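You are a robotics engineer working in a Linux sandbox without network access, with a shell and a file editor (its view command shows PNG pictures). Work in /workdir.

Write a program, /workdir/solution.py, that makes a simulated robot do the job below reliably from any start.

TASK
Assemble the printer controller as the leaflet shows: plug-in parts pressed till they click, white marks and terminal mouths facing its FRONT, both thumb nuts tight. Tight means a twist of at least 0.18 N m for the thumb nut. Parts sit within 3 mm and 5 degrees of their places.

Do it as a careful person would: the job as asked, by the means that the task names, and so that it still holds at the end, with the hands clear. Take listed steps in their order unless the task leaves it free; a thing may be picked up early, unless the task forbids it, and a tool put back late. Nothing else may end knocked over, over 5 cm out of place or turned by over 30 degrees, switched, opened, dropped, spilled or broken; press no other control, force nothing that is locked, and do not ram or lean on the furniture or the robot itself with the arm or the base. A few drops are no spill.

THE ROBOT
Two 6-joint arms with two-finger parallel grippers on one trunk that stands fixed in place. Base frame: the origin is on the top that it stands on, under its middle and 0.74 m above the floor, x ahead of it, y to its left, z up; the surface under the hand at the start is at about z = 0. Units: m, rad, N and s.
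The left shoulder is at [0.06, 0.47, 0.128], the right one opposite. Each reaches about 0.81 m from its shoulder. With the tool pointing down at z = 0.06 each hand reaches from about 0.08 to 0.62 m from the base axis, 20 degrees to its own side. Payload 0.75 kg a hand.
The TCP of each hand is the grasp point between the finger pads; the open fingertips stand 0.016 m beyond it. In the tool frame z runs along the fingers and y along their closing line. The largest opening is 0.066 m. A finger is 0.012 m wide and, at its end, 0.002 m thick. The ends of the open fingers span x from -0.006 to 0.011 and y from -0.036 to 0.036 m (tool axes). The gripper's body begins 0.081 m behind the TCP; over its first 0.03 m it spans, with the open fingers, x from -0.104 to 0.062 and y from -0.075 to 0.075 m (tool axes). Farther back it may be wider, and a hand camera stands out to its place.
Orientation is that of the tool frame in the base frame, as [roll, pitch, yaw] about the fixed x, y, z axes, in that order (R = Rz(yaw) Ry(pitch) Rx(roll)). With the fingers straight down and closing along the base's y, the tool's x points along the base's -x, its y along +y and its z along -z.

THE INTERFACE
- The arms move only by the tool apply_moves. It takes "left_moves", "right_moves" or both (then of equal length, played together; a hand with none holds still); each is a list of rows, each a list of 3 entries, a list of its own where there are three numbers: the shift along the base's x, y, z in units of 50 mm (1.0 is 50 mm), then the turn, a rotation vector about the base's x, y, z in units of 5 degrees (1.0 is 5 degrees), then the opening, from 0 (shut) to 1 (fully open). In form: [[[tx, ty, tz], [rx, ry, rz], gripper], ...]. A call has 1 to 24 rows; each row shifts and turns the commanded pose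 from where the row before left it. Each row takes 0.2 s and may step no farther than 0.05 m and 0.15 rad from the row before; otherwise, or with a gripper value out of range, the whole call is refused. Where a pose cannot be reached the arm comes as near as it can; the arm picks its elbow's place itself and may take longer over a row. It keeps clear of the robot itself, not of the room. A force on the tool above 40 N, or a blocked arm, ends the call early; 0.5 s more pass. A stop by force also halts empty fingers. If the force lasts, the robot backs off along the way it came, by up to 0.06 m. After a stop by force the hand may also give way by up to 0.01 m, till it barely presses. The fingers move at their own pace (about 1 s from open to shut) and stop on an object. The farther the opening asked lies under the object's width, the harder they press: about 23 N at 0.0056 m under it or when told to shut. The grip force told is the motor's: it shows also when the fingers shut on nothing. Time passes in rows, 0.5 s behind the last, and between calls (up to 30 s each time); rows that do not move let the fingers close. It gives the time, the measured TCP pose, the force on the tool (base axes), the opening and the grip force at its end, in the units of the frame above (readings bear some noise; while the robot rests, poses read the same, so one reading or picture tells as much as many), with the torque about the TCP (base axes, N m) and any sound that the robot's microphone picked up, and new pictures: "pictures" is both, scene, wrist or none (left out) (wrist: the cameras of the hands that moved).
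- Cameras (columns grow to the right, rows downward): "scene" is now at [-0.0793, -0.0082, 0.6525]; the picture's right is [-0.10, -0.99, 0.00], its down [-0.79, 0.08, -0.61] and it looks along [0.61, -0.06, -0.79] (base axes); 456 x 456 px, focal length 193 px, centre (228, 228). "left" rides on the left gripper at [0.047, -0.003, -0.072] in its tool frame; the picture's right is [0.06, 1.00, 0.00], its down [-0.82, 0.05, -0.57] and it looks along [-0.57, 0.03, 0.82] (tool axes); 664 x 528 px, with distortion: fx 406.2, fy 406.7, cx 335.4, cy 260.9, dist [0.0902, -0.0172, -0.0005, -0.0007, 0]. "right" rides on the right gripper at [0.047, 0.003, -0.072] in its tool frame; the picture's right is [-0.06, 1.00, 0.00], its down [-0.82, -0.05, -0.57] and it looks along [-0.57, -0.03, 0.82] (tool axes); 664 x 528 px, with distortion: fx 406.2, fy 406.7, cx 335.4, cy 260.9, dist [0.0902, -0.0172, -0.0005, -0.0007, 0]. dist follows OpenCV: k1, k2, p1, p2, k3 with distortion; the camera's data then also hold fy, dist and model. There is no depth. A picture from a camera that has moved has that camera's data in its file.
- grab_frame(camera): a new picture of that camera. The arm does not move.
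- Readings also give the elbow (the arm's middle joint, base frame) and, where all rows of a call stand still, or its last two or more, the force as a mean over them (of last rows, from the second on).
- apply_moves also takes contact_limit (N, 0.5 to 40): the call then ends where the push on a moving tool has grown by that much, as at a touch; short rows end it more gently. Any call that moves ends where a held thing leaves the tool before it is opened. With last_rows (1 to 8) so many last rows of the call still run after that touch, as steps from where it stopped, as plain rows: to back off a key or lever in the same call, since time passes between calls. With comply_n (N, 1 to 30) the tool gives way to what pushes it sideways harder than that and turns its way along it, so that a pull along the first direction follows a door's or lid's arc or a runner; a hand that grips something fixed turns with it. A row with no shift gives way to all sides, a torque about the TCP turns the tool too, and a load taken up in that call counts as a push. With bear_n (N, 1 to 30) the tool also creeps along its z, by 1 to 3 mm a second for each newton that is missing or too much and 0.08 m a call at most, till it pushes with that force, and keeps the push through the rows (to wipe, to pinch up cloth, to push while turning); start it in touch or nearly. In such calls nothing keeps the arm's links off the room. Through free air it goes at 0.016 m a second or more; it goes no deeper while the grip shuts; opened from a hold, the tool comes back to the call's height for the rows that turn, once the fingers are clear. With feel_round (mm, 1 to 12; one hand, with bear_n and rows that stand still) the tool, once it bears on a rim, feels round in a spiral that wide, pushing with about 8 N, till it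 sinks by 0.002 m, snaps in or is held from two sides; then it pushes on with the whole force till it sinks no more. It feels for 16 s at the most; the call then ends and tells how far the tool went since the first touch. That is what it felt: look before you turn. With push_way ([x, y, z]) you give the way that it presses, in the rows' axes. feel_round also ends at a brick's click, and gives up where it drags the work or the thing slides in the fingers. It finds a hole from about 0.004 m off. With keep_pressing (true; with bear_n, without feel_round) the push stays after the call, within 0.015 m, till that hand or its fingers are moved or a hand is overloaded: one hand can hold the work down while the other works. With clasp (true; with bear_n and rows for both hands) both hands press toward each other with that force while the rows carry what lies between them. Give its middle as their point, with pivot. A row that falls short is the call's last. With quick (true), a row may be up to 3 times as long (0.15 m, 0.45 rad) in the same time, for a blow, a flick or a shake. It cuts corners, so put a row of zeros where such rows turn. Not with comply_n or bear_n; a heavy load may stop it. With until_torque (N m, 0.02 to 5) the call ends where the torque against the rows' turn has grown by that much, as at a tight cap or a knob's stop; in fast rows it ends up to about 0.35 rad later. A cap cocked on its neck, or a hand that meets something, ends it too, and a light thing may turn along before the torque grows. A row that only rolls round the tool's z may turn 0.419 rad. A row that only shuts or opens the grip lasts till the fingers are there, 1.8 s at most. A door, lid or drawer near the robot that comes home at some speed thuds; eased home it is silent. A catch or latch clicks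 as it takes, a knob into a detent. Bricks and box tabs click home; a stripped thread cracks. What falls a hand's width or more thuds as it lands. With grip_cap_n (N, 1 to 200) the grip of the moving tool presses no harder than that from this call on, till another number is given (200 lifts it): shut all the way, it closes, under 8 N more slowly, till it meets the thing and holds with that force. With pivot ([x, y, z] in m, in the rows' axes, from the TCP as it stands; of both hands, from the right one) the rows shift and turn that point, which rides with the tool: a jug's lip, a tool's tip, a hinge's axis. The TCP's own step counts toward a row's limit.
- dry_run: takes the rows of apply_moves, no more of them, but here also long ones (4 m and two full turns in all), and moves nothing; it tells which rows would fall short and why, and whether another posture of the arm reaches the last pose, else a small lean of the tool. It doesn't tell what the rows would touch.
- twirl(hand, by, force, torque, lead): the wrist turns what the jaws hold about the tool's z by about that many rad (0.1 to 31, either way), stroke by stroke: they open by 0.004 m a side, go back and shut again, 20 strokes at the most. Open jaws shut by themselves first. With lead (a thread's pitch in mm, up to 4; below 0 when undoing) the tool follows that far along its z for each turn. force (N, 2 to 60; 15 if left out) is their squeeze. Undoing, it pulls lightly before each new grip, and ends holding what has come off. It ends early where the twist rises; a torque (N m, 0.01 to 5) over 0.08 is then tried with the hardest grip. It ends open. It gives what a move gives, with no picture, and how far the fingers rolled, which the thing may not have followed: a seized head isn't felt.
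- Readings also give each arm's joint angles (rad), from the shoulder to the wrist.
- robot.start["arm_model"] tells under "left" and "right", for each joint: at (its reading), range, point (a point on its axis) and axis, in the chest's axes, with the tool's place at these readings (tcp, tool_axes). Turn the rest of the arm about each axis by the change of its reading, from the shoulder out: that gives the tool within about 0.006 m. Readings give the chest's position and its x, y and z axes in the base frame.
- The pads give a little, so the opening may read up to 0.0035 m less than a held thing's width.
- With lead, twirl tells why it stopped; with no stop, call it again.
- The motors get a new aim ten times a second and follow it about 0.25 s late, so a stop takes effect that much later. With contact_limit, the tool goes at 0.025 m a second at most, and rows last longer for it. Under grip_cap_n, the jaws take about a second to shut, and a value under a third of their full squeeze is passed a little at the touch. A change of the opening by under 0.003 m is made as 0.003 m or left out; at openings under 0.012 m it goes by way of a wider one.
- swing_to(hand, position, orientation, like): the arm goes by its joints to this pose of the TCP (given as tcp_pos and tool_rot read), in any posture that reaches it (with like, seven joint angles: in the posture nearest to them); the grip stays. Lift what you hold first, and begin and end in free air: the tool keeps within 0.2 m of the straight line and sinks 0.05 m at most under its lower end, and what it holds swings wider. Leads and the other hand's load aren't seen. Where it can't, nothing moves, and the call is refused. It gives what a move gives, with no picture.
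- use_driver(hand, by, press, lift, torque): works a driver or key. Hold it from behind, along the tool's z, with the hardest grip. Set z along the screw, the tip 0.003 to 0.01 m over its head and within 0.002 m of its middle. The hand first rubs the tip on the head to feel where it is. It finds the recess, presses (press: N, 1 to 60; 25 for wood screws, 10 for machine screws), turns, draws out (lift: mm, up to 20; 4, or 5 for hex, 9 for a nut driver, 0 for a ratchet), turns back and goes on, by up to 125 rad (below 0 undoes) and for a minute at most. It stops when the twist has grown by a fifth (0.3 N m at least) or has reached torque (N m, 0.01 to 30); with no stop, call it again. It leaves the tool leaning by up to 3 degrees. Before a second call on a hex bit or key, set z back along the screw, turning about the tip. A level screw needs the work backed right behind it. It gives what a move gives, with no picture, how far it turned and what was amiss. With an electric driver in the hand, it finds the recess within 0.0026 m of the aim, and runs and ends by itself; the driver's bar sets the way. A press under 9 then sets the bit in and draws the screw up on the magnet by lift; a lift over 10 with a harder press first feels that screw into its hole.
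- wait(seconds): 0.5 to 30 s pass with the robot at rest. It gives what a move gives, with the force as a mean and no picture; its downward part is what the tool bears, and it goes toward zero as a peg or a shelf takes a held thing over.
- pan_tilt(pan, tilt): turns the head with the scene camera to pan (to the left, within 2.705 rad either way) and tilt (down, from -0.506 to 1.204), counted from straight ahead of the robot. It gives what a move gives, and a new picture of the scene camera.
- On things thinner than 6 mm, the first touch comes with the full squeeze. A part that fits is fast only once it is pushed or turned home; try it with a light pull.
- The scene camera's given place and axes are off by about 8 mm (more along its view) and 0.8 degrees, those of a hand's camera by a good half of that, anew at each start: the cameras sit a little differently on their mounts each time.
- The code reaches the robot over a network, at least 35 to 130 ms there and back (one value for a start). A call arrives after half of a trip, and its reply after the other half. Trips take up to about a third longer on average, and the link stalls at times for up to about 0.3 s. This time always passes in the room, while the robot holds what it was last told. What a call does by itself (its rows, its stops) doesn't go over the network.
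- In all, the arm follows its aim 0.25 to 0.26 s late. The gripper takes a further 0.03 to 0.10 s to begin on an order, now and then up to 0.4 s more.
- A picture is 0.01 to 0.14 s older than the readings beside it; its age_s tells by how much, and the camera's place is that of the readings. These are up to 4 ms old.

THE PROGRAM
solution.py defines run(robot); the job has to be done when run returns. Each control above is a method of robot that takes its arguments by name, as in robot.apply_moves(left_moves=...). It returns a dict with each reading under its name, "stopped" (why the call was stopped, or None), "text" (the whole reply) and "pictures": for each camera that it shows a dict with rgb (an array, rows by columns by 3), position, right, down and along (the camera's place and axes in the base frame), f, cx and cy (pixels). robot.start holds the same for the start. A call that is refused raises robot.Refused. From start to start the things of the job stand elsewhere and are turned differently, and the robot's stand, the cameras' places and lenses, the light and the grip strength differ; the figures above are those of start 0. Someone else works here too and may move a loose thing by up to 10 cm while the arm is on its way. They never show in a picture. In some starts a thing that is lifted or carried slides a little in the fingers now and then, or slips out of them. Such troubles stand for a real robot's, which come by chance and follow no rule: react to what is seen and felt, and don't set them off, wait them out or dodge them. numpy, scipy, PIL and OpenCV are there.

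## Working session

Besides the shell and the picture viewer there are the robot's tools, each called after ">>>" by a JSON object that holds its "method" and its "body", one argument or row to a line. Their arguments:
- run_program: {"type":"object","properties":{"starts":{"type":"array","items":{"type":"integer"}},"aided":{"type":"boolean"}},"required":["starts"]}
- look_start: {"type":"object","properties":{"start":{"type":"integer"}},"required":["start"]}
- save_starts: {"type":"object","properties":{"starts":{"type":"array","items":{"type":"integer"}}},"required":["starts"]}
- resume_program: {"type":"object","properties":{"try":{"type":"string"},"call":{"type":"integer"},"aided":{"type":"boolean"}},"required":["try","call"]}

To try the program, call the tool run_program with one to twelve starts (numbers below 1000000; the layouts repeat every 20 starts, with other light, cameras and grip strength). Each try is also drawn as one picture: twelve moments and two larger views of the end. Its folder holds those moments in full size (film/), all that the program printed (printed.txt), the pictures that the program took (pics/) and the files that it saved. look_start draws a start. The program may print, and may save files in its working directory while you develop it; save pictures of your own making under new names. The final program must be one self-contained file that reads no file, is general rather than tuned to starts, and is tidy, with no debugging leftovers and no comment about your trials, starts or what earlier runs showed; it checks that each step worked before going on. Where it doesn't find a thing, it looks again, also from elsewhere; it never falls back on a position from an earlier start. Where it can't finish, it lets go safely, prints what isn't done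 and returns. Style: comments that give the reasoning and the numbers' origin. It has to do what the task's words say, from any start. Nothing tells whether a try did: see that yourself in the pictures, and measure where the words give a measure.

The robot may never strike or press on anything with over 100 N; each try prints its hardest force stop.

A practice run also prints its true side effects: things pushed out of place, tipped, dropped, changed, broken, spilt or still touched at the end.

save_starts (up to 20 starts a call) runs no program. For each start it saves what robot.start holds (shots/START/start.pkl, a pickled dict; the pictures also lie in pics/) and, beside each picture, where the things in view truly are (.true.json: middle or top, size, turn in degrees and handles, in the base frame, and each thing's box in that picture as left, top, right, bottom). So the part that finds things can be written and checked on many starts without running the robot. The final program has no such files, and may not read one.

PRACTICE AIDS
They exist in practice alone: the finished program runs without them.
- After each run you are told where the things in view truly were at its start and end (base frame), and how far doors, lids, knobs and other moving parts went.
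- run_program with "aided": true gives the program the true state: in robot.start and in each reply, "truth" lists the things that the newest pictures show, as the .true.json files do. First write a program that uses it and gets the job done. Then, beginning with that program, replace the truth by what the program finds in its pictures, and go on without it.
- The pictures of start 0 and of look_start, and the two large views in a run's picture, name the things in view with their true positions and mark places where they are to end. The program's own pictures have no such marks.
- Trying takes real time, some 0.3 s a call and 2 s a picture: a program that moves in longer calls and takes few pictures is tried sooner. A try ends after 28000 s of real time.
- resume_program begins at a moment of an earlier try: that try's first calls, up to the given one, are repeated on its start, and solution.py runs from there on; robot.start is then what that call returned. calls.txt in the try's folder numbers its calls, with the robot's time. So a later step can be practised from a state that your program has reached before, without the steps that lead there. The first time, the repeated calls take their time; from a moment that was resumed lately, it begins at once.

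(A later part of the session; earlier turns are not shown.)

```bash
cd /workdir; sed -n 292,345p src/m_job.py; cat src/k_bench.py
```

```text
        self.presses += 1
        arm.bear(28, rows=12)
        self.note("pressed")  #dev
        upright = arm.tool[:3, :3]
        for lean in (0, 3, 6, 9, 0, -3, -6, -9, 0):
            if not arm.snaps and -2 * CATCH < move.offset[2] < CATCH + MM:
                step = lean * DEG + rotvec(upright @ arm.tool[:3, :3].T) @ upright[:, 1]
                arm.bear(27, rows=5 if lean else 10, to=self.turned_about_foot(step * upright[:, 1]))
                self.note("rocked")  #dev
        arm.ease()

    def insert(self, seat):
        move = self.move
        arm, kind = move.arm, move.kind
        # Feeling for the studs would tip the board. It is offered to each side instead, by the play of its holes.
        for aside in 1.3 * MM * np.array([0 * X, Y, -Y, X, -X]) if kind is MAIN_BOARD else np.zeros((3, 3)):
            if self.enter(seat, aside):
                move.docked = True
                if kind in PLUGS:
                    self.press()
                if kind not in PLUGS or arm.snaps or move.offset[2] < CATCH + 2 * MM:
                    break
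            move.docked = False
            arm.withdraw(self.room())
        else:
            raise Trouble(f"the {kind.name} does not go in")
        if kind is NUT:
            self.screw_down()
        elif kind not in PLUGS:
            # The board has still to pass the chassis's rim, 2.5 mm above its seat.
            over = shifted(move.end, 4.5 * MM * Z) @ inv(move.held)
            arm.slide_to(over, .004)
            arm.settle(over, move.held[:3, 3], side=.5 * MM, tries=4)
            self.note("over")  #dev
            arm.bear(4, rows=6)
            self.note("down")  #dev

    def stays_on_nut(self, since):
        """Fingers that slip round a nut soon wander off it."""
        arm = self.move.arm
        return arm.width > self.move.width - 3.5 * MM and norm((arm.tool - since)[:2, 3]) < 4 * MM

    def tighten(self):
        """Go on in small steps and read the twist after each, as with a torque wrench; whether it was reached."""
        arm = self.move.arm
        start, twists = arm.tool, []
        while len(twists) < 14 and arm.q[5] < STROKE + .15 and self.stays_on_nut(start):
            arm.roll(.04)
            twists.append(arm.twist)
            trace("twist", twist=arm.twist, q=arm.q[5], lag=arm.slack[5], width=arm.width, off=(arm.tool - start)[:3, 3])  #dev
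            # Single readings scatter by 0.03 N m.
            if len(twists) > 2 and np.mean(twists[-3:]) > TWIST:
                return True
        return False


# ------------------------------------------------------------------ bench

class Bench:
    """What is known of the table: the arms' errors, the large things and the small parts."""
    USUAL = (-.06, -.46), (.58, .2)     # the small parts' half of the kit board and the table round it

    def __init__(self, robot):
        self.robot = robot
        self.arms = {side: Arm(robot, side) for side in SHOULDER}
        self.left, self.right = self.arms.values()
        self.places, self.leaflet = {}, None
        self.parts, self.hints = [], []     # hints are spots of a part's colour that no part fitted
        self.mounted = []                   # pairs of a kind and its pose on the chassis
        self.absent = None                  # the large thing that is in a hand
        self.glances = 0                    # seeds the choice of viewpoints, so that each look differs

    def things(self, without=()):
        things = [(ROBOT, np.eye(4)), (LEAFLET, self.leaflet)]
        things += [(LANDMARKS[name].pieces, T) for name, T in self.places.items() if name not in (*without, self.absent)]
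        things += [(kind.pieces, self.places["chassis"] @ T) for kind, T in self.mounted]
        return things + [(part.kind.pieces, part.T) for part in self.parts if part not in without]

    def room(self, without=()):
        return Room(self.things(without))

    def park(self, arm):
        if not arm.parked:
            arm.park(self.room())

    def make_way_for(self, arm):
        self.park(self.left if arm is self.right else self.right)

    def look_over(self):
        """With the arms out of the way, find the large things from the head."""
        unknown = Room([(ROBOT, np.eye(4)), ([block(350, 0, 500, 900, 0, 80, DARK)], np.eye(4))])
        for arm in self.arms.values():
            arm.park(unknown)
        for pan, tilt in ((0, 1.05), (0, .9), (.2, 1.15), (-.2, 1.15)):
            self.robot.pan_tilt(pan=pan, tilt=tilt)
            self.robot.wait(seconds=.5)
            found = overview(self.robot.grab_frame(camera="scene")["pictures"]["scene"])
            if found:
                view, self.places = found
                self.leaflet = find_leaflet(view, self.places["kit"]).T
                return
        raise Trouble("the kit is not in sight")

    def varied_shots(self, arm, targets, count):
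        """Pictures of these places from postures as unlike each other as can be."""
        room = self.room()
        q, _ = arm.viewpoints(room, np.repeat(targets, 400, 0), .25, 32)
        q = q[abs(q[:, 5]) < 2]
        weighed, chosen = q * [4, 3, 2, 1.5, 2, 1], [arm.effort(q).argmin()]
        while len(chosen) < count:
            chosen.append(norm(weighed[:, None] - weighed[chosen]).min(1).argmax())
        shots = arm.look_from(room, q[chosen], 32)
        if len(shots) < count - 2:
            raise Trouble("the kit cannot be looked at")
        return shots

    def bare_points(self):
        """Points of the kit board on which none of the large things stands."""
        points = app(self.places["kit"], grid(np.arange(-.35, .351, .01), np.arange(-.13, .131, .01), [0]))
        return points[self.room().height(points, 16) < KIT_TOP + MM]

    def calibrate(self):
        """Let each hand camera look at the large things, and so find their places and the arms' errors."""
        arms, rough, bare = list(self.arms.values()), dict(self.places), self.bare_points()
        kit = rough["kit"]
        middle, shots, sightings = self.places["chassis"][:3, 3], [], []
        for arm, side in ((self.left, -1), (self.right, 1)):
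            targets = np.vstack([app(self.places["kit"], [(side * x, y, 0) for x in (.2, .28) for y in (-.06, .04)]), middle])
            own = self.varied_shots(arm, targets, 8)
            if arm is self.left:
                self.park(arm)
            seen = [(shot, app(inv(shot.T), bare)) for shot in own]
            arm.white = arm.white * bare_colour(np.vstack([s.colours(s.project(P[s.shows(P)])) for s, P in seen]))
            sightings += sight_fingers([shot.refresh() for shot in own])
            shots += own
        known, votes = list(sightings), dict.fromkeys(self.places, 0)
        adjust(arms, self.places, rough, sightings)
        for shot in shots:
            unsure = len({id(s.q) for s in sightings if s.arm is shot.arm}) < 4
            sightings += sight_landmarks(shot.refresh(), self.places, votes, unsure)
            for name in [name for name in votes if votes[name] < 0]:
                votes[name], rough[name] = -votes[name], rough[name] @ HALF_TURN
                for s in sightings:
                    s.M = s.M @ HALF_TURN if s.name == name else s.M
            adjust(arms, self.places, rough, sightings)
        # Now that the arms are known, every match starts close to the truth.
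        sightings = known + [s for shot in shots for s in sight_landmarks(shot.refresh(), self.places, votes, False)]
        misses = norm(adjust(arms, self.places, rough, sightings))
        self.leaflet = self.places["kit"] @ (HALF_TURN if rough["kit"][:3, 0] @ kit[:3, 0] < 0 else np.eye(4)) @ inv(kit) @ self.leaflet
        trace("calibrated", arms={a.side: (a.given_mount, a.errors, a.white) for a in arms}, places=dict(self.places), leaflet=self.leaflet, misses=misses, votes=votes, names=[(s.arm.side, s.name) for s in sightings])  #dev
        return [shot.refresh() for shot in shots]

    def evidence(self, shots):
        """What these pictures show beyond the known things. The studs come last: they stand out of the plates."""
        things = [(KIT[1:] if pieces is KIT else pieces, T) for pieces, T in self.things()]
        return [Evidence(shot, things + [(CHASSIS[-2:], self.places["chassis"])]) for shot in shots]

    def take_stock(self, shots, points):
        """Put the small parts that these pictures show at these points in the place of those known there."""
        tree = cKDTree(points[:, :2])
        self.parts = [part for part in self.parts if tree.query(part.middle[:2])[0] > 3 * MM]
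        self.hints = [hint for hint in self.hints if tree.query(hint[1][:2])[0] > 3 * MM]
        found, hints = find_parts(self.evidence(shots), self.room(self.parts), points)
        self.parts += [part for part in found if all(norm(part.middle - old.middle) > .009 for old in self.parts)]
        self.hints += hints
        trace("stock", parts=[(p.kind.name, p.T, p.worth, p.agreed, p.lead) for p in found], shots=len(shots))  #dev

    def survey(self, lower, upper, distance=.23, shots=()):
        """Look at every point of this stretch of table from two sides, and find the parts there."""
        arm = self.left if lower[1] + upper[1] > .08 else self.right
        self.make_way_for(arm)
        self.glances += 1
        room, rng, shots = self.room(), np.random.default_rng(self.glances), list(shots)
        points = grid(*(np.arange(a, b, .02) for a, b in zip(lower, upper)), [0])
        points = points[room.height(points) < HIGHEST_FLOOR]
        points[:, 2] = room.height(points) + .008
        arm.set_opening(arm.OPEN)
        q, cameras = arm.viewpoints(room, rng.choice(points, 1500), distance, 32, self.glances)
        cameras = np.vstack([np.reshape([shot.T for shot in shots], (-1, 4, 4)), cameras])
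        P, eyes = np.float32(app(inv(cameras), points)), cameras[:, :3, 3]
        sees = (shots or [arm.look()])[0].shows(P) & (norm(P) < distance + .07) & room.in_sight(eyes, points)
        ways, first, count = unit(eyes[:, None] - points), np.zeros_like(points), np.zeros(len(points))
        chosen = []
        for k in range(len(shots) + min(25, len(q))):
            news = sees & (count < 2) & (np.sum(ways * first, -1) < np.cos(15 * DEG))
            if k >= len(shots):
                k = news.sum(1).argmax()
                if news[k].sum() < 3:
                    break
                chosen.append(q[k - len(shots)])
            first[news[k]] = ways[k, news[k]]
            count += news[k]
        shots += arm.look_from(room, chosen, 32)
        self.take_stock(shots, grid(*(np.arange(a, b, .003) for a, b in zip(lower, upper)), [0]))

    def look_round(self, point):
        """Survey as far as someone may have moved a part, or as it may have bounced."""
        self.survey(point[:2] - .12, point[:2] + .12, .19)

    def close_shots(self, point, count=3, distance=.14, unlike=(), unlisted=()):
        """Pictures of this point from near by, from sides well apart from each other and from earlier shots."""
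        self.glances += 1
        room, options = Room(unlisted, self.room()), []
        top = np.append(point[:2], max(point[2], room.height(point)))
        for arm in self.arms.values():
            if not len(arm.load):
                q, cameras = arm.viewpoints(room, np.tile(point, (1500, 1)), distance + np.arange(1500) % 3 * .02, 16, self.glances)
                free = room.in_sight(cameras[:, :3, 3], top[None])[:, 0]
                options.append((min(free.sum(), 300) * (1 if arm.parked else 2.5), arm, q[free], cameras[free, :3, 3] - point))
        _, arm, q, ways = max(options, key=lambda option: option[0])
        if len(q) < 10:
            if distance > .33:
                raise Trouble("a place cannot be looked at")
            return self.close_shots(point, count, distance + .03, unlike, unlisted)
        self.make_way_for(arm)
        arm.opening, shots = arm.OPEN, list(unlike)
        for _ in range(count):
            apart = np.min([np.full(len(q), 40 * DEG)] + [angle(ways, shot.T[:3, 3] - point) for shot in shots], 0)
            # From straight above, neither a part's height nor its lean would show; 40 mm farther off costs as much as 7 degrees.
            k = (apart - .15 * arm.effort(q) - abs(angle(ways, Z) - 30 * DEG) - 3 * norm(ways)).argmax()
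            arm.travel(room, q[k])
            shots.append(arm.look())
        return shots

    def inspect(self, point, kind):
        """The part of this kind at the point, or None; its neighbours are noted too."""
        points, shots = grid(*[np.arange(-.04, .04, .003)] * 2, [0]), []
        for _ in range(2):
            shots = self.close_shots(point, unlike=shots)
            self.take_stock(shots, points[norm(points) < .04] + point * [1, 1, 0])
            near = [part for part in self.parts if part.kind is kind and norm(part.middle - point) < .03]
            part = min(near, key=lambda part: norm(part.middle - point), default=None)
            if part is None or part.lead > .1 and part.agreed > .55:
                break
        return part

    def searches(self, kind):
        """The looks to take for a kind of part, ever farther afield; after each survey its likeliest new hints."""
        (x, y), tried = self.places["chassis"][:2, 3], [np.ones(3)]
        for stretch in (None, self.USUAL, ((x - .1, y - .13), (x + .1, y + .13), .17), ((-.06, .1), (.62, .5)),
                        ((.15, -.7), (.7, -.4)), ((-.06, -.46), (.3, .1), .18), ((.28, -.46), (.62, .1), .18)):
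            if stretch:
                yield functools.partial(self.survey, *stretch)
            hints = sorted((hint for hint in self.hints if hint[0] in kind.colours), key=lambda hint: -hint[2].agreed)
            for k, (_, point, part) in enumerate(hints[:6]):
                if norm(np.array(tried) - point).min() > .02 and (part.agreed > .4 or stretch and k < 2):
                    tried.append(point)
                    yield functools.partial(self.inspect, point, kind)

    def solid_of(self, name):
        if name != "chassis":
            return LANDMARKS[name]
        return Solid(CHASSIS + [piece for kind, T in self.mounted for piece in moved(kind.pieces, T)], 2)

    def find_again(self, name):
        """Find a large thing within 0.13 m and 45 degrees of how it was last seen."""
        solid, point = self.solid_of(name), self.places[name][:3, 3]
        last = flat(*point, yaw_of(self.places[name]))
        steps = grid(*[np.arange(-.13, .131, .004)] * 2, np.arange(-45, 46, 3) * DEG)
        moves = pose(about(Z, steps[:, 2]), steps * [1, 1, 0])
        for distance in (.26, .32):
            shots = self.close_shots(point, 2, distance)
            # Most of their edges run along x, so they also fit fairly well when shifted that way.
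            fits = [Fit(solid, shots, self.places[name] @ pose(p=x * X), (12, 8, 5, 3, 2), (.01, .05)) for x in (0, -.012, .012)]
            if max(fit.agreed for fit in fits) < .6:
                for shot in shots:
                    M = inv(shot.T) @ last
                    fits += [Fit(solid, shots, shot.T @ change @ M, (16, 12, 8, 5, 3, 2), (.02, .2))
                             for change in best_changes(shot, [(solid, last)], M @ moves @ inv(M), 4)]
            fit = max(fits, key=lambda fit: fit.merit * (fit.count > 150))
            trace("found", name=name, T=fit.T, T0=self.places[name], agreed=fit.agreed, count=fit.count)  #dev
            if fit.agreed > .48 and fit.count > 150:
                self.places[name] = flat(*fit.T[:2, 3], KIT_TOP, yaw_of(fit.T)) if name == "chassis" else fit.T
                return fit.T
        raise Trouble(f"the {name} is not in sight")

    def spots(self):
        """Free, level places to set a part down at: one that both arms reach, and one for each alone."""
        room = self.room()
        points = grid(np.arange(.12, .5, .01), np.arange(-.35, .351, .01), [0])
        points[:, 2] = room.height(points)
        ring = grid(*[np.arange(-.02, .021, .01)] * 2, [0])
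        level = (room.height(points[:, None] + ring).min(1) > points[:, 2] - MM) & (points[:, 2] < KIT_TOP + MM)
        points = points[level & (room.height(points, 32) < points[:, 2] + MM)]
        crowded = .05 * (room.height(points, 50) > points[:, 2] + .012)
        return [points[(norm(points[:, :2] - near) + crowded).argmin()] for near in ((.24, 0), (.3, -.2), (.3, .2))]
```

```bash
cd /workdir; cat src/e_overview.py; cat src/c_models.py; cat dev/v8.py; cat dev/lib.py; cat dev/ck.py
```

```text
# --------------------------------------------------------------- overview
CELL = 4 * MM       # about one pixel of the head camera
TABLE_X, TABLE_Y = np.arange(0, .8, CELL), np.arange(-.64, .64, CELL)


def given_pose(picture):
    u, _, v = np.linalg.svd(np.array([picture["right"], picture["down"], picture["along"]]).T)
    return pose(u @ v, picture["position"])


def bare_colour(colours):
    """The kit board's own colour among pixels on it: the things on it are darker."""
    light = colours.min(1)
    low, high = np.percentile(light, [55, 90])
    return np.float32(np.median(colours[(light >= low) & (light <= high)], 0))


def laid_flat(view, z):
    return view.colours(view.pixels(grid(TABLE_X, TABLE_Y, [z]))).reshape(len(TABLE_X), -1, 3)


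def oblong_in(match, wide, deep, z):
    """Merit and pose of the oblong that has the most of the match inside and the least round it."""
    half = int(np.hypot(wide, deep) / 2 * MM / CELL) + 5
    steps, tried = np.arange(-half, half + 1) * CELL / MM, []
    spots = grid(steps, steps).reshape(len(steps), -1, 2)
    for yaw in np.arange(-180, 0, 2) * DEG:
        out = (abs(spots @ about(Z, yaw)[:2, :2]) - [wide / 2, deep / 2]).max(-1)
        inside, rim = ramp(out, 2, -2), ramp(out, -2, 2) * (out < 16)
        merit = cv2.filter2D(np.float32(match), -1, inside / inside.sum() - rim / rim.sum(),
                             borderType=cv2.BORDER_CONSTANT)
        i, j = np.unravel_index(merit.argmax(), merit.shape)
        tried.append((merit[i, j], TABLE_X[i], TABLE_Y[j], yaw))
    merit, x, y, yaw = max(tried)
    return merit, flat(x, y, z, yaw)


def overview(picture):
    """Rough poses of the large things from the head camera, or None; half turns are left open."""
    near, tried = (TABLE_X[:, None] < .56) & (abs(TABLE_Y) < .46), []
    for farther in (-.04, -.02, 0, .02, .04):       # the camera's place is least sure along its view
        view = View(picture, given_pose(picture) @ pose(p=farther * Z))
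        colours = laid_flat(view, KIT_TOP)
        tint = colours / (colours.sum(2, keepdims=True) + .05)
        # About half of what lies within reach is wooden table, the warmer half.
        warmth = tint[..., 0] - tint[..., 2]
        table = np.median(tint[near & (warmth > np.percentile(warmth[near], 60))], 0)
        tried.append((*oblong_in(ramp(norm(tint - table), .03, .06), 740, 300, KIT_TOP), view, colours))
    merit, kit, view, colours = max(tried, key=lambda t: t[0])
    out = (abs(app(inv(kit), grid(TABLE_X, TABLE_Y, [0]))[:, :2]) - [.37, .15]).max(1).reshape(near.shape)
    view.white = view.white * bare_colour(colours[out < 0])
    view.T = kit @ inv(Fit(Solid(KIT[:1], 4), [view], kit, (4, 3, 2), (.01, .02)).T) @ view.T
    fits = likeness(laid_flat(view, .02)) * (out < .08)[..., None]
    found = {"kit": (merit, kit), "chassis": oblong_in(fits[..., DARK], 216, 148, KIT_TOP),
             "board": oblong_in(fits[..., GREEN], 192, 124, .021),
             "bridge": oblong_in(fits[..., RED] + fits[..., BRASS], 192, 44, .019)}
    if min(merit for merit, _ in found.values()) < .25:
        return None
    return view, {name: T for name, (_, T) in found.items()}


def find_leaflet(view, kit):
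    """The leaflet leans on the table somewhere behind the kit board."""
    solid = Solid(LEAFLET, 4)
    fits = [Fit(solid, [view], kit @ pose(p=(x, y, -KIT_TOP)), (8, 5, 3, 2), (.03, .03, 1e-5, 1e-5, 1e-5, .05))
            for x in np.arange(-.15, .16, .03) for y in (.18, .22)]
    return max(fits, key=lambda fit: fit.agreed)


# ----------------------------------------------------------------- models
# The sizes (mm) are those of the parts' outlines as the cameras see them; rounded
# edges make some up to 0.5 mm smaller than the parts. Frames: x to the right and
# y to the back as seen from the FRONT, z up.
HALF_TURN = pose(about(Z, np.pi))
KIT_TOP = 9 * MM
POCKETS = ([(155 + 46 * k, 30, 23, 25) for k in range(5)] + [(175, -35, 22, 28)]
           + [(x, -35, 9, 21) for x in (250, 305)] + [(165 + 50 * k, -100, 20, 14) for k in range(4)])
KIT = ([block(0, 0, 740, 300, -9, 0, GREY), block(-5, -137.5, 110, 15, 0, .05, WHITE)]
       + [wall for x, y, wide, deep in POCKETS for wall in walls(x, y, wide + .3, deep + .3, 2.3, 0, 9, DARK)]
       + [rod(x, 100, 5, 0, 9, HIDDEN, sides=6) for x in (160, 210, 265, 325)]
       # The rails on which the main board and the fan bridge lie.
       + [block(x, y, 6.5, deep, 0, 10, HIDDEN) for x, y, deep in
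          ((-186, -62.5, 101), (-316, -62.5, 101), (-196, 85, 41), (-306, 85, 41))])
LEAFLET = moved([block(0, 0, 426, 2, 0, 305, WHITE)], pose(about(X, -29 * DEG)))

STUDS = [(-84, 40), (84, 40)]
DRIVER_SOCKETS = [(x, 42) for x in (-54, -27, 0, 27, 54)]
TERMINAL_SOCKETS = [(x, -44) for x in (-54, -18, 18, 54)]
MODULE_SOCKET, RED_SOCKET, BLUE_SOCKET = (-66, -2), (46, -2), (74, -2)

CHASSIS = ([block(0, 0, 216, 148, 0, 6, DARK)] + walls(0, 0, 200, 132.3, 3.3, 6, 16.5, DARK)
           + [block(0, y, 186, 7.2, 6, 13, DARK) for y in (-54.6, 0, 54.6)]
           + [rod(*stud, 13.1, 6, 13, BRASS, sides=6) for stud in STUDS]
           + [rod(*stud, 5.6, 13, 65, GREY) for stud in STUDS])


def mark(x, y, wide, deep, z):
    return block(x, y, wide, deep, z, z + .05, WHITE)


def fins(y, count, pitch, thick, deep, z0, z1, z2, material):
    """A heat sink: its base reaches from z0 to z1, its fins up to z2."""
    return [block(0, y, (count - 1) * pitch + thick, deep, z0, z1, material)] + [
        block((k - (count - 1) / 2) * pitch, y, thick, deep, z1, z2, material) for k in range(count)]


# The main board's origin lies in its top face.
BOARD = ([block(0, 0, 192, 124, -2, 0, GREEN), block(-35, -3, 14.4, 14.4, 0, .6, DARK)]
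         + [wall for socket in DRIVER_SOCKETS for wall in walls(*socket, 22, 23.8, 2, 0, 7, DARK)]
         + [mark(x, 28.3, 14.4, 3.6, 0) for x, _ in DRIVER_SOCKETS]
         + walls(*MODULE_SOCKET, 20.8, 26.8, 2, 0, 7, DARK) + [mark(-66, -17, 14.4, 3.6, 0)]
         + walls(*RED_SOCKET, 8.2, 20, 1.8, 0, 7.5, RED) + walls(*BLUE_SOCKET, 8.2, 20, 1.8, 0, 7.5, BLUE)
         + [wall for socket in TERMINAL_SOCKETS for wall in walls(*socket, 19.2, 13.1, 1.8, 0, 7.5, GREEN)]
         + [rod(*stud, 7.3, 0, .05, GREY) for stud in STUDS] + [rod(x, -44, 7, 0, 9, DARK) for x in (-84, 84)]
         + fins(-3.1, 9, 4.3, 1.8, 17.8, 0, 4.6, 22, GREY))
HEAT_SINK_TOP = np.array([0, -3.1, 22]) * MM
BRIDGE = ([block(0, 0, 192, 44, 0, 4, RED), block(0, 0, 40, 40, 4, 16, DARK), rod(0, 0, 13.5, 4, 16.05, GREY)]
          + [rod(x, 0, 7.5, 0, 4.05, GREY) for x, _ in STUDS])
LANDMARKS = {"kit": Solid(KIT, 2.5), "chassis": Solid(CHASSIS, 2.5), "board": Solid(BOARD, 2), "bridge": Solid(BRIDGE, 1.5)}

# The small parts have their origin in the middle of their lower end.
DRIVER_SHAPE = ([block(0, 0, 17, 19, 0, 6, DARK), block(0, 0, 21.1, 24.9, 6, 7.7, PURPLE), mark(0, -10.3, 14.3, 4, 7.7)]
                + fins(1.4, 5, 3.18, 1.45, 14.7, 7.7, 11, 20.3, BLUE))
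MODULE_SHAPE = [block(0, 0, 16, 22, 0, 6, DARK), block(0, 0, 22, 28.9, 6, 7.7, BLUE), mark(0, -12.4, 14.2, 4, 7.7),
                block(0, 1.85, 17.5, 19.8, 7.7, 17.2, GREY)]
TERMINAL_SHAPE = ([block(0, 0, 17.55, 12.7, 6.75, 21.2, GREEN), block(0, 0, 13.75, 7.6, 0, 6.75, GREEN)]
                  + [block(x, -6.35, 5, .1, 10.8, 16.4, DARK) for x in (-4.2, 4.2)]
                  + [rod(x, 0, 5.05, 20, 21.75, GREY) for x in (-4.2, 4.2)])
PILLAR_SHAPE = [rod(0, 0, 14, 0, 34, WHITE), rod(0, 0, 6.6, -.05, 34.05, GREY)]
NUT_SHAPE = [rod(0, 0, 25.4, 5, 15, DARK), rod(0, 0, 14, 0, 5, BRASS), rod(0, 0, 9.1, 5, 15.05, BRASS),
             rod(0, 0, 6.2, -.1, 15.1, GREY)]


def fuse_shape(colour):
    return [block(0, 0, 5.4, 18.55, 6.35, 18.55, colour), block(0, 0, 2.3, 5.2, 2.35, 6.35, colour)] + [
        block(0, y, 1, 4.85, 0, 6.35, GREY) for y in (-5, 5)]


def finger_section(z, width):
    """A finger's cross-section at the tool's z: it widens from its tip toward the slide."""
    back = 16 - z
    return outline(-1.6 - .366 * back, 8.5 + .172 * back,
                   width / 2 + .1 * back, width / 2 + 1.5 + .52 * back, z)


def fingers(width):
    """Both fingers in the tool frame at this opening (mm). Only their ends have clear edges."""
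    a = np.arange(16) * np.pi / 8
    ring = np.c_[15.5 + 9.5 * np.cos(a), np.full(16, width / 2), -43 - 9.5 * np.sin(a)]
    one = [loft(finger_section(-24, width), finger_section(16, width), DARK),
           loft(finger_section(-62, width), finger_section(-24, width), HIDDEN),
           loft(ring + [0, 5, 0], ring + [0, 60, 0], HIDDEN, True),
           block(-2, width / 2 + 38, 50, 60, -64, -46, HIDDEN)]
    return one + [(lo[::-1] * [1, -1, 1], hi[::-1] * [1, -1, 1], m, s) for lo, hi, m, s in one]
from lib import *
ring=np.vstack([np.c_[np.add(stud,4.6*np.c_[np.cos(a),np.sin(a)]),np.full(12,13)] for stud in STUDS for a in [np.arange(12)*30*DEG]])*MM
for d in sorted(glob.glob('/workdir/runs/034*')+glob.glob('/workdir/runs/030*')):
    R=Run(d); c=R.of('calibrated')[0]; t=[u for u in R.L[0].get('truth',[]) if 'chassis' in u['name']][0]; T=c['places']['chassis']
    if np.cos(yaw_of(T)-t['yaw']*DEG)<0: T=T@HALF_TURN
    out=[[],[]]; lig=[[],[]]
    for n in [m for m in R.pics if m<=R.of('found')[0]['n']]:
        s=R.shot(n)
        for k,W in enumerate((T,T@HALF_TURN)):
            P=app(inv(s.T)@W,ring); P=P[s.shows(P)]
            if len(P): col=s.colours(s.project(P)); out[k]+=list(likeness(col)[:,BRASS]); lig[k]+=list(col[:,0]-col[:,2])
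    print(d[14:],len(out[0]),len(out[1]),'brass %.2f %.2f'%tuple(map(np.mean,out)),'warm %.2f %.2f'%tuple(map(np.mean,lig)))
import os; os.environ['OMP_NUM_THREADS']=os.environ['OPENBLAS_NUM_THREADS']='1'
import glob, pickle, time, sys
for _f in sorted(glob.glob('/workdir/src/*.py')): exec(compile(open(_f).read(),_f,'exec'))
from rec import load, pic, trace, traces
np.set_printoptions(precision=2,suppress=True,linewidth=200)
def save(n,im): cv2.imwrite('/workdir/pics/'+n+'.png',np.ascontiguousarray(im[:,:,::-1]))
def tile(ims,n):
    h=max(i.shape[0] for i in ims); w=max(i.shape[1] for i in ims)
    ims=[np.pad(i,((0,h-i.shape[0]),(0,w-i.shape[1]),(0,0))) for i in ims]; ims+=[np.zeros_like(ims[0])]*(-len(ims)%n)
    return np.vstack([np.hstack(ims[k:k+n]) for k in range(0,len(ims),n)])
def readT(r,h): return pose(Rotation.from_euler('xyz',r[h+'_tool_rot']).as_matrix(),r[h+'_tcp_pos'])
def camT(p):
    u,_,v=np.linalg.svd(np.array([p['right'],p['down'],p['along']]).T); return pose(u@v,p['position'])
def draw(v,items=(),k=1,gamma=.75,im=None,at=None,half=60):
    "items: (solid,T world); at: crop round this world point"
    o=np.zeros(2); src=v.rgb
    if at is not None:
        o=np.clip(np.round(v.pixels(at)),0,v.size)-half; src=np.pad(src,((half,half),(half,half),(0,0)))[int(o[1])+half:int(o[1])+3*half,int(o[0])+half:int(o[0])+3*half]
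    im=cv2.resize((255*(src/255.)**gamma).astype(np.uint8),None,fx=k,fy=k,interpolation=cv2.INTER_CUBIC)
    for S,T in items:
        M=inv(v.T)@T; i,n,m=S.edges(v,M)
        for u in (v.project(app(M,S.points[i]))-o+.5)*k-.5: cv2.circle(im,(int(round(u[0])),int(round(u[1]))),0,(255,255,0),-1)
    return im
def fitcad(make,P,free,sets,reaches=(4,3,3,2,2),step=1.,leeway=(.002,.05),prior=1.):
    "sets: [views,T,args]; poses free, shape shared"
    P=dict(P); nf=len(free)
    for reach in reaches:
        H=np.eye(nf)/prior**2; g=np.zeros(nf); ag=[]; cache={}
        for st in sets:
            A=[];Bm=[];W=[];E=[]; vs,T,args=st[:3]; lw=st[3] if len(st)>3 else leeway
            f=Fit.__new__(Fit); f.T=T; f.pivot=None; pairs=[]
            for v,a in zip(vs,args or [()]*len(vs)):
                if a not in cache:
                    S=Solid(make(P,*a),step); d=[]
                    for k in free:
                        e=(Solid(make({**P,k:P[k]+.01},*a),1e3).ends-S.ends)/.01; d.append(e[S.edge,0]*(1-S.share[:,None])+e[S.edge,1]*S.share[:,None])
                    cache[a]=S,np.array(d).reshape(nf,-1,3)
                S,d=cache[a]
                if f.pivot is None: f.pivot=app(T,S.middle)
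                M=inv(v.T)@T; i,n,m=S.edges(v,M)
                if len(i)<8: continue
                px=v.project(app(M,S.points[i])); off,sure=seek_edges(v,px,n,m,reach); e,J,_=f.misses(v,S.points[i],n,px+off[:,None]*n,sure)
                A.append(J); Bm.append(np.einsum('ni,kni->nk',J[:,:3]@T[:3,:3],d[:,i])); W.append(sure/(1+(e/max(.7,.4*reach))**2)**2/4); E.append(e)
            if not A: continue
            A,Bm,W,E=map(np.concatenate,(A,Bm,W,E)); Ai=np.linalg.inv(A.T@(A*W[:,None])+np.diag(np.repeat(lw,6//len(lw))**-2.)); C=A.T@(Bm*W[:,None]); b=A.T@(W*E)
            H+=Bm.T@(Bm*W[:,None])-C.T@Ai@C; g+=Bm.T@(W*E)-C.T@Ai@b; ag.append((st,Ai,C,b,f.pivot,np.mean((abs(E)<1)&(W>.02))))
        dx=np.linalg.solve(H,g)
        for k,a in zip(free,dx): P[k]+=a
        for st,Ai,C,b,pv,_ in ag: st[1]=nudge(st[1],Ai@(b-C@dx),pv)
    sd=np.sqrt(np.diag(np.linalg.inv(H)))
    print(', '.join('%s=%.2f(%.2f)'%(k,P[k],s) for k,s in zip(free,sd))); print('agreed',np.round([a[-1] for a in ag],2)[:30])
    return P
def calibrated(s):
    L=load(f'009_start{s}'); c,places=pickle.load(open(f'/workdir/dev/cal{s}.pkl','rb')); arms={}
    for h,(m,e,w) in c.items(): a=arms[h]=Kinematics(h,m); a.set_errors(e); a.white=w
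    return L,arms,places,lambda r,h: Shot(arms[h],pic(r,h),ik(h,readT(r,h)),r[h+'_grip_width'])
GOOD=(2,6,8,10,13,16,18,19)
def truth_parts(L,places):
    "true small parts, shifted into the calibrated frame"
    tr={}
    for r in L:
        for t in r.get('truth',[]):
            if max(t['size'])<.04: tr[(t['name'],*np.round(t['centre'],3))]=t
    b=[u for r in L for u in r.get('truth',[]) if u['name']=='main board'][0]; G=places['board']@inv(flat(*b['centre'][:2],.021,b['yaw']*DEG))
    return [dict(t,c=app(G,np.array(t['centre'])),a=t['yaw']*DEG+yaw_of(G)) for t in tr.values()]
class Run:
    "a run with its calibration; R.shot(n) is the picture of call n"
    def __init__(s,run):
        s.L,s.tr=load(run),traces(run); c=[t for t in s.tr if t['kind'] in('ckpt','calibrated')][0]; s.places,s.leaflet=c['places'],c['leaflet']; s.arms={}
        for h,v in c['arms'].items(): a=s.arms[h]=Kinematics(h,v[0]); a.set_errors(v[1]); a.white=v[2]
        s.pics=[r['n'] for r in s.L if r['n'] and any(h in r['pictures'] for h in s.arms)]
    def shot(s,n):
        r=s.L[n]; h=[h for h in s.arms if h in r['pictures']][0]; return Shot(s.arms[h],pic(r,h),read_joints(r,h),r[h+'_grip_width'])
    def last(s,n,k=1): return [s.shot(m) for m in [m for m in s.pics if m<=n][-k:]]
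    def of(s,kind): return [t for t in s.tr if t['kind']==kind]
KIND={k.name:k for k in KINDS+[MAIN_BOARD,FAN_BRIDGE]}
import pickle,glob,traceback
ALL=KINDS+[MAIN_BOARD,FAN_BRIDGE]
def checkpoint(b):
    r=b.robot.wait(seconds=.5)
    for a in b.arms.values(): a.note(r)
    d=dict(arms={h:(a.given_mount,a.errors,a.white,a.slack,a.opening,a.aimed) for h,a in b.arms.items()},racks=b.racks,places=b.places,leaflet=b.leaflet,glances=b.glances,
      parts=[(ALL.index(p.kind),p.T,p.merit,p.agreed,p.lead) for p in b.parts],mounted=[(ALL.index(k),T) for k,T in b.mounted],done=[SEATS.index(s) for s in b.done],key=np.r_[r['left_tcp_pos'],r['right_tcp_pos'],r['clock']*1e-4])
    os.makedirs('/workdir/dev/ckpt',exist_ok=True); pickle.dump(d,open('/workdir/dev/ckpt/%d_%d.pkl'%(os.getpid(),r['clock']*10),'wb')); trace('ckpt',done=len(b.done),clock=r['clock'],**{k:d[k] for k in('arms','places','leaflet','parts','mounted')})
def restore(robot):
    r=robot.start
    if r['clock']<1: return None
    key=np.r_[r['left_tcp_pos'],r['right_tcp_pos'],r['clock']*1e-4]; d=min((pickle.load(open(f,'rb')) for f in glob.glob('/workdir/dev/ckpt/*.pkl')),key=lambda d:norm(d['key']-key)); print('restored',norm(d['key']-key))
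    r['pictures']={h:dict(right=X,down=Y,along=Z,position=0*X) for h in SHOULDER}; b=Job(robot)
    for h,(m,e,w,s,o,*R) in d['arms'].items(): a=b.arms[h]; a.aimed=R[0] if R else None; a.given_mount,a.white,a.slack,a.opening=m,w,s,o; a.set_errors(e)
    b.racks=d.get('racks',dict(d['places'])); b.places,b.leaflet,b.glances,b.hints=d['places'],d['leaflet'],d['glances'],[]; b.parts=[Part(ALL[p[0]],*p[1:4]) for p in d['parts']]; b.mounted=[(ALL[k],T) for k,T in d['mounted']]; b.done=[SEATS[k] for k in d['done']]
    trace('ckpt',done=len(b.done),clock=r['clock'],**{k:d[k] for k in('arms','places','leaflet','parts','mounted')}); return b
class Cap(BaseException): pass
def layout(robot):
    d=[norm(np.array(pickle.load(open('/workdir/dev/tcps.pkl','rb'))[k])-robot.start['left_tcp_pos']) for k in range(20)]; return int(np.argmin(d))
def practise(robot,which,stop=True,cap=4500,each=1e9):
    b=restore(robot); robot.cap=(robot.start['clock']+cap,Cap)
    try:
        if b is None: b=Job(robot); b.prepare(); checkpoint(b)
        for k in which:
            seat=SEATS[k]
            if seat in b.done: continue
            trace('seat',k=k,name=seat.kind.name)
            def choose(kind,t0=robot.clock):
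                if robot.clock>t0+each: raise Hopeless('too long')
                return Job.choose(b,kind)
            def check(seat,t0=robot.clock):
                if robot.clock>t0+each+100: raise Hopeless('too long')
                return Job.check(b,seat)
            b.choose,b.check=choose,check
            try: b.fill(seat)
            except Hopeless as e:
                print(k,e); trace('trouble',text='HOPELESS %s'%e)
                if stop or k==0: return
                b.recover()
            checkpoint(b)
        b.finish()
    except Cap: print('capped'); trace('trouble',text='CAPPED')
    except Exception as e:
        print(traceback.format_exc()[-900:]); trace('trouble',text=traceback.format_exc()[-900:])
```

```bash
cd /workdir; cat src/f_calibration.py src/d_view.py
```

```text
# ------------------------------------------------------------ calibration

class Kinematics:
    """Where an arm's tool and camera truly are, given the joint angles that it reads.

    The errors are an offset in each joint, a shift and turn of the camera on
    its mount and a shift and turn of the shoulder. SPREAD holds their usual
    sizes; together they make the millimetres and 2 to 6 degrees of the data sheet.
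    """
    SPREAD = np.r_[np.array([1.5, .7, .7, 4, 1.5, 1.5]) * DEG, [5 * MM] * 3, [.4 * DEG] * 3,
                   6 * MM, 6 * MM, 3 * MM, [.4 * DEG] * 3]

    def __init__(self, side, given_mount):
        self.side, self.given_mount, self.white = side, given_mount, np.float32([160] * 3)
        self.set_errors(np.zeros(18))

    def set_errors(self, errors):
        self.errors = errors
        self.mount = self.given_mount @ pose(rot(errors[9:12]), errors[6:9])
        self.base = nudge(np.eye(4), errors[12:18], SHOULDER[self.side])

    def tool_at(self, q):
        return self.base @ fk(self.side, q + self.errors[:6])

    def camera_at(self, q):
        return self.tool_at(q) @ self.mount

    def joints_for(self, T):
        return ik(self.side, inv(self.base) @ T) - self.errors[:6]


class Shot(View):
    """A hand camera's picture, with the joint angles and the opening it was taken at."""

    def __init__(self, arm, picture, q, width):
        super().__init__(picture, None)
        self.arm, self.q, self.width = arm, q, width
        self.refresh()

    def refresh(self):
        """Take over what is now known of the arm."""
        self.T, self.white, self.free = self.arm.camera_at(self.q), self.arm.white, self.lit
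        self.hide(fingers(self.width / MM), inv(self.arm.mount), 6)
        return self


class Sighting:
    """A fitted thing as the camera saw it, and how far that can be trusted in each way."""

    def __init__(self, name, shot, fit):
        self.name, self.arm, self.q = name, shot.arm, shot.q
        self.M, self.pivot = inv(shot.T) @ fit.T, app(inv(shot.T), fit.pivot)
        R = np.kron(np.eye(2), shot.T[:3, :3])
        # However sharp the picture, the error model itself is good to 0.3 mm and 0.1 degrees only.
        doubt = np.linalg.inv(R.T @ fit.firmness @ R + np.eye(6)) + np.diag(np.repeat([.3 * MM, .1 * DEG], 3) ** 2)
        self.scale = np.linalg.cholesky(np.linalg.inv(doubt)).T


def adjust(arms, places, rough, sightings):
    """The arms' errors and the places of the things on the table that explain all sightings best."""
    names = list(places)
    # The head camera's rough places share a large error and have small ones of their own.
    spread = np.r_[np.tile(Kinematics.SPREAD, len(arms)), .03, .03, .03, np.tile([.004, .004, .03], len(names))]
    groups = [[s for s in sightings if s.arm is arm] for arm in arms]
    groups = [[np.array([getattr(s, key) for s in group]) for key in ("q", "M", "pivot", "scale", "name")]
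              for group in groups]

    def misses(values):
        errors, moves = np.split(values * spread, [18 * len(arms)])
        shared, *own_moves = [flat(x, y, 0, yaw) for x, y, yaw in moves.reshape(-1, 3)]
        for name, move in zip(names, own_moves):
            places[name] = shared @ rough[name] @ move
        out = [values]
        for arm, own, (q, M, pivot, scale, seen) in zip(arms, errors.reshape(-1, 18), groups):
            arm.set_errors(own)
            if len(q):
                tools = arm.tool_at(q)
                things = np.array([places.get(name, tool) for name, tool in zip(seen, tools)])
                D = inv(tools @ arm.mount) @ things @ inv(M)
                gap = np.c_[np.einsum("nij,nj->ni", D[:, :3, :3], pivot) + D[:, :3, 3] - pivot, rotvec(D[:, :3, :3])]
                miss = np.einsum("nij,nj->ni", scale, gap)
                size = np.sum(miss ** 2, 1, keepdims=True) / 30 + 1e-9      # a false match counts little
                out.append((miss * np.sqrt(np.log1p(size) / size)).ravel())
        return np.concatenate(out)

    guess = np.r_[np.concatenate([arm.errors for arm in arms]), np.zeros(3 + 3 * len(names))] / spread
    return misses(least_squares(misses, guess, method="lm", ftol=1e-4).x)[len(guess):].reshape(-1, 6)


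def sight_fingers(shots):
    """The open fingers show where the camera sits on its mount.

    They stay put and are dark, so the brightest of several pictures outlines them best.
    """
    view = copy.copy(shots[0])
    view.rgb, view.free = np.max([shot.rgb for shot in shots], 0), view.lit
    solid, steps = Solid(fingers(view.width / MM), .3), np.arange(-15, 16) * MM
    tool = view.T @ inv(view.arm.mount)
    change = best_changes(view, [(solid, tool)], pose(p=grid(steps, steps, steps[::2])))[0]
    fit = Fit(solid, [view], view.T @ change @ inv(view.T) @ tool, (8, 5, 3, 2), (.004, .006), app(tool, .01 * Z))
    return [Sighting("fingers", view, fit)] if fit.agreed > .5 else []


def sight_landmarks(shot, places, votes, rough):
    """Sightings of the large things in one picture.

    With a rough arm the picture is first swung until their colours fall into
    place. Each is tried both ways round; votes count which way fitted better.
    """
    changes = [np.eye(4)]
    if rough:
        swing = np.arange(-10, 10.1, .8) * DEG
        things = [(LANDMARKS[name], T) for name, T in places.items()]
        changes += best_changes(shot, things, pose(rot(grid(swing, swing, swing[::2]))), 2)
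    tried = []
    for change in changes:
        found = {}
        for name, T in places.items():
            ways = [T, T @ HALF_TURN] if abs(votes[name]) < 200 and name != "bridge" else [T]
            found[name] = [Fit(LANDMARKS[name], [shot], shot.T @ change @ inv(shot.T) @ way,
                               (12, 8, 5, 3, 2) if rough else (5, 3, 2), (.01, .04)) for way in ways]
        tried.append((sum(max(0, *(fit.merit for fit in fits)) for fits in found.values()), found))
    sightings = []
    for name, fits in max(tried, key=lambda t: t[0])[1].items():
        best = max(fits, key=lambda fit: fit.merit)
        if best.count > 50 and best.agreed > .55:
            votes[name] += fits[0].merit - fits[-1].merit
            if best is not fits[0]:
                best.T = best.T @ HALF_TURN
            sightings.append(Sighting(name, shot, best))
    return sightings


# --------------------------------------------------------------- pictures

def ramp(value, lo, hi):
    return np.clip((value - lo) / (hi - lo), 0, 1)


def tint_of(colours):
    """Brightness, and the tint as red against green and blue against yellow."""
    r, g, b = np.moveaxis(colours, -1, 0)
    light = (r + g + b) / 3
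    return light, np.stack([r - g, b - (r + g) / 2], -1) / (3 * light[..., None] + .12)


def likeness(colours):
    """How well each colour fits each material, from 0 to 1, along a new last axis.

    Colours are in units of the kit board's own colour, which takes out the
    camera's cast and gain. Shading then changes only the brightness, and glare
    or blur only the saturation, so the coloured materials go by their hue.
    """
    light, shade = tint_of(colours)
    u, v = np.moveaxis(shade, -1, 0)
    strength, hue = np.hypot(u, v), np.arctan2(v, u) / DEG

    def tint(middle, half, least):
        off = abs((hue - middle + 180) % 360 - 180)
        return ramp(strength, .5 * least, 1.4 * least) * ramp(off, half + 7, half - 7)

    plain = ramp(strength, .2, .1)
    nothing = np.zeros_like(light)
    return np.stack([nothing, tint(108, 24, .14), tint(54, 28, .11), tint(205, 38, .1), tint(-33, 18, .26),
                     tint(-64, 14, .22), plain * ramp(light, .75, .35),
                     ramp(strength, .12, .06) * ramp(light, .9, 1.3), ramp(strength, .1, .04), nothing], -1)


class View:
    """An undistorted picture with the camera's pose and the pixels that nothing hides."""
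    lens_maps = {}

    def __init__(self, picture, T, white=(160, 160, 160)):
        self.T, self.white = T, np.float32(white)
        self.f = np.array([picture["f"], picture.get("fy", picture["f"])])
        self.c = np.array([picture["cx"], picture["cy"]])
        rgb = np.ascontiguousarray(picture["rgb"][..., :3])
        self.size = np.array(rgb.shape[1::-1])
        lens = (*self.f, *self.c, *picture.get("dist", (0, 0, 0, 0)))
        if lens not in self.lens_maps:
            K = np.array([[lens[0], 0, lens[2]], [0, lens[1], lens[3]], [0, 0, 1]])
            self.lens_maps[lens] = cv2.initUndistortRectifyMap(
                K, np.array(lens[4:], float), None, K, rgb.shape[1::-1], cv2.CV_32FC2)[0]
        source = self.lens_maps[lens]
        self.rgb = cv2.GaussianBlur(cv2.remap(rgb, source, None, cv2.INTER_CUBIC), (0, 0), .6)
        self.free = self.lit = ((source > 4) & (source < self.size - 5)).all(2).astype(np.uint8)

    def project(self, P):
        return P[..., :2] / np.maximum(P[..., 2:], 1e-4) * self.f + self.c

    def pixels(self, world_points):
        return self.project(app(inv(self.T), world_points))

    def rays(self, px):
        return np.concatenate([(px - self.c) / self.f, np.ones(px.shape[:-1] + (1,))], -1)

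    def at(self, image, px):
        u, v = np.moveaxis(np.clip(px + .5, 0, self.size - 1).astype(int), -1, 0)
        return image[v, u]

    def is_free(self, px):
        return self.at(self.free, px) > 0

    def shows(self, P):
        return (P[..., 2] > .015) & self.is_free(self.project(P))

    def colours(self, px):
        count = px[..., 0].size
        grid = np.resize(np.float32(px).reshape(-1, 2), (count // 1024 + 1, 1024, 2))
        found = cv2.remap(self.rgb, grid, None, cv2.INTER_LINEAR).reshape(-1, 3)[:count]
        return found.reshape(px.shape[:-1] + (3,)) / self.white

    def cover(self, pieces, M, margin=3):
        """Mask of the pixels that these pieces cover, with a margin in pixels."""
        mask = np.zeros_like(self.free)
        for lo, hi, _, _ in pieces:
            P = app(M, np.vstack([lo, hi]) * MM)
            ahead = P[:, 2] > .01
            if ahead.any():
                a, b = P[ahead][:, None], P[~ahead][None]
                cuts = a + (b - a) * ((a[..., 2:] - .01) / (a[..., 2:] - b[..., 2:]))
                px = self.project(np.vstack([P[ahead], cuts.reshape(-1, 3)]))
                cv2.fillConvexPoly(mask, cv2.convexHull(np.int32(np.round(px))), 1)
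        return cv2.dilate(mask, cv2.getStructuringElement(cv2.MORPH_ELLIPSE, (2 * margin + 1,) * 2))

    def hide(self, pieces, M, margin=3):
        self.free = self.free & (1 - self.cover(pieces, M, margin))

    def creases(self):
        """Every edge in the picture, strong or faint, as a complex number of size up to 1.

        Its angle is twice that of the edge's normal, so it does not matter which side is the brighter.
        """
        tones = np.sqrt(self.rgb / self.white + .02)
        slope = (cv2.Sobel(tones, -1, 1, 0) + 1j * cv2.Sobel(tones, -1, 0, 1)) / 8
        twice = np.sum(slope ** 2, -1)
        size = np.sqrt(abs(twice)) + 1e-6
        return twice / cv2.dilate(size, np.ones((5, 5))) ** 2 * ramp(size, .004, .016) * self.free


def seek_edges(view, px, normal, material, reach):
    """How far along its normal each expected edge lies in the picture, and how sure that is.

    Of the steps in colour within reach, the one is taken whose two sides look
    most like the materials that belong there. Otherwise the close edges of a
    socket's wall or of a fin would all settle on the same strong step.
    """
    steps = np.arange(-reach - 2, reach + 3)
    line = px[:, None] + steps[None, :, None] * normal[:, None]
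    colours, rows = view.colours(line), np.arange(len(px))
    fits = likeness(colours)
    first, second = fits[rows, :, material[0]], fits[rows, :, material[1]]
    lead = first - second
    gate = .15 + (lead[:, :-4] + lead[:, 1:-3] - lead[:, 3:-1] - lead[:, 4:]) / 2
    crease = (material[0] == material[1]) & (material[0] != ANY) & (material[0] < DARK)
    gate[crease] = .4 * np.minimum(first[crease, :-4], first[crease, 4:])
    slope = norm(colours[:, 2:] - colours[:, :-2]) / 2
    left, middle, right = slope[:, :-2], slope[:, 1:-1], slope[:, 2:]
    merit = (middle >= left) * (middle > right) * view.is_free(line[:, 2:-2]) * np.sqrt(middle) * gate
    best = (merit * np.exp(-(steps[2:-2] / reach) ** 2)).argmax(1)
    left, middle, right, merit = (a[rows, best] for a in (left, middle, right, merit))
    fine = np.clip(.5 * (left - right) / np.minimum(left - 2 * middle + right, -1e-6), -.5, .5)
    return best - reach + fine, ramp(middle, .015, .06) * ramp(merit, 0, .1)


def nudge(T, step, pivot):
    """T shifted by step[:3] and turned by step[3:] about the pivot."""
    R = rot(step[3:])
    return pose(R, pivot - R @ pivot + step[:3]) @ T


def gap_between(T, T0, pivot):
    """The step that nudges T0 into T."""
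    D = T @ inv(T0)
    return np.concatenate([(D[..., :3, :3] @ pivot[..., None])[..., 0] + D[..., :3, 3] - pivot,
                           rotvec(D[..., :3, :3])], -1)


class Fit:
    """The pose at which a solid's edges lie on those of one or more pictures.

    leeway tells how far (m, rad) it may well be from the first guess, or from the
    expected pose; it holds the pose in the ways that the pictures leave open. T is the result, agreed
    the share of edge points found within a pixel and count their number, and
    firmness the information on a nudge about pivot.
    """

    def __init__(self, solid, views, T, reaches=(6, 4, 3, 2), leeway=(.01, .3), pivot=None, expected=None):
        self.T, self.agreed, self.count = T, 0., 0
        self.pivot = app(T, solid.middle) if pivot is None else pivot
        self.firmness = np.zeros((6, 6))
        hold = np.repeat(leeway, 6 // len(leeway)) ** -2.
        for reach in reaches:
            found = [self.match(solid, view, reach) for view in views]
            found = [f for f in found if f is not None]
            if not found:
                return
            for scale in (.5, .33, .25):
                misses, J, sure = (np.concatenate(a) for a in zip(*(self.misses(*f[:-1]) for f in found)))
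                # Neighbouring points share their errors: each counts like a miss of 2 pixels.
                weight = sure / (1 + (misses / max(.7, scale * reach)) ** 2) ** 2 / 4
                self.firmness = J.T @ (J * weight[:, None])
                pull = J.T @ (weight * misses) - hold * gap_between(self.T, T if expected is None else expected, self.pivot)
                self.T = nudge(self.T, np.linalg.solve(self.firmness + np.diag(hold), pull), self.pivot)
            # A crease within one material may well be too faint to see; it counts only where it shows.
            due = (sure > .2) | np.concatenate([f[-1] for f in found])
            self.count = due.sum()
            self.agreed = np.sum((abs(misses) < 1) & (sure > .2)) / max(self.count, 1)

    @property
    def merit(self):
        return self.count * (2 * self.agreed - 1)

    def match(self, solid, view, reach):
        M = inv(view.T) @ self.T
        i, normal, material = solid.edges(view, M)
        if len(i) < 8:
            return None
        px = view.project(app(M, solid.points[i]))
        off, sure = seek_edges(view, px, normal, material, reach)
        return view, solid.points[i], normal, px + off[:, None] * normal, sure, material[0] != material[1]

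    def misses(self, view, points, normal, target, sure):
        world = app(self.T, points)
        P = app(inv(view.T), world)
        slope = normal * view.f / P[:, 2:]
        slope = np.c_[slope, -np.sum(slope * P[:, :2], 1) / P[:, 2]] @ view.T[:3, :3].T
        return (np.sum((target - view.project(P)) * normal, 1),
                np.c_[slope, np.cross(world - self.pivot, slope)], sure)


def grid(*axes):
    return np.stack(np.meshgrid(*axes, indexing="ij"), -1).reshape(-1, len(axes))


def best_changes(view, things, changes, count=1):
    """Of many changes to the camera frame, those under which the things' colours fall into place.

    things are pairs of a solid and its pose. The test is a coarse one, made a
    few pixels to either side of each edge, to bring Fit within its reach.
    """
    points, normals, materials = [], [], []
    for solid, T in things:
        M = inv(view.T) @ T
        i, normal, material = solid.edges(view, M)
        keep = material[0] != material[1]
        points.append(app(M, solid.points[i[keep]]))
        normals.append(normal[keep])
        materials.append(material.T[keep])
    points, normals, materials = np.vstack(points), np.vstack(normals), np.vstack(materials)
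    if len(points) < 20:
        return []
    few = np.linspace(0, len(points) - 1, min(len(points), 250)).astype(int)
    points, normals, (a, b) = points[few], normals[few], materials[few].T
    fits = likeness(cv2.GaussianBlur(view.rgb, (0, 0), 1.5)[::2, ::2] / view.white) * view.free[::2, ::2, None]
    scores = []
    for some in np.array_split(changes, len(changes) // 1000 + 1):
        px, score = view.project(app(some, points)), 0
        for side in (-1, 1):
            u, v = np.moveaxis(np.clip(px + 3 * side * normals, 0, view.size - 1).astype(int) // 2, -1, 0)
            score = score + side * (fits[v, u, b] - fits[v, u, a]).mean(1)
        scores.append(score)
    scores, best = np.concatenate(scores), []
    probe = view.project(app(changes, points[::50]))
    for _ in range(count):
        k = scores.argmax()
        best.append(changes[k])
        scores[norm(probe - probe[k]).max(1) < 15] = -9
    return best
```

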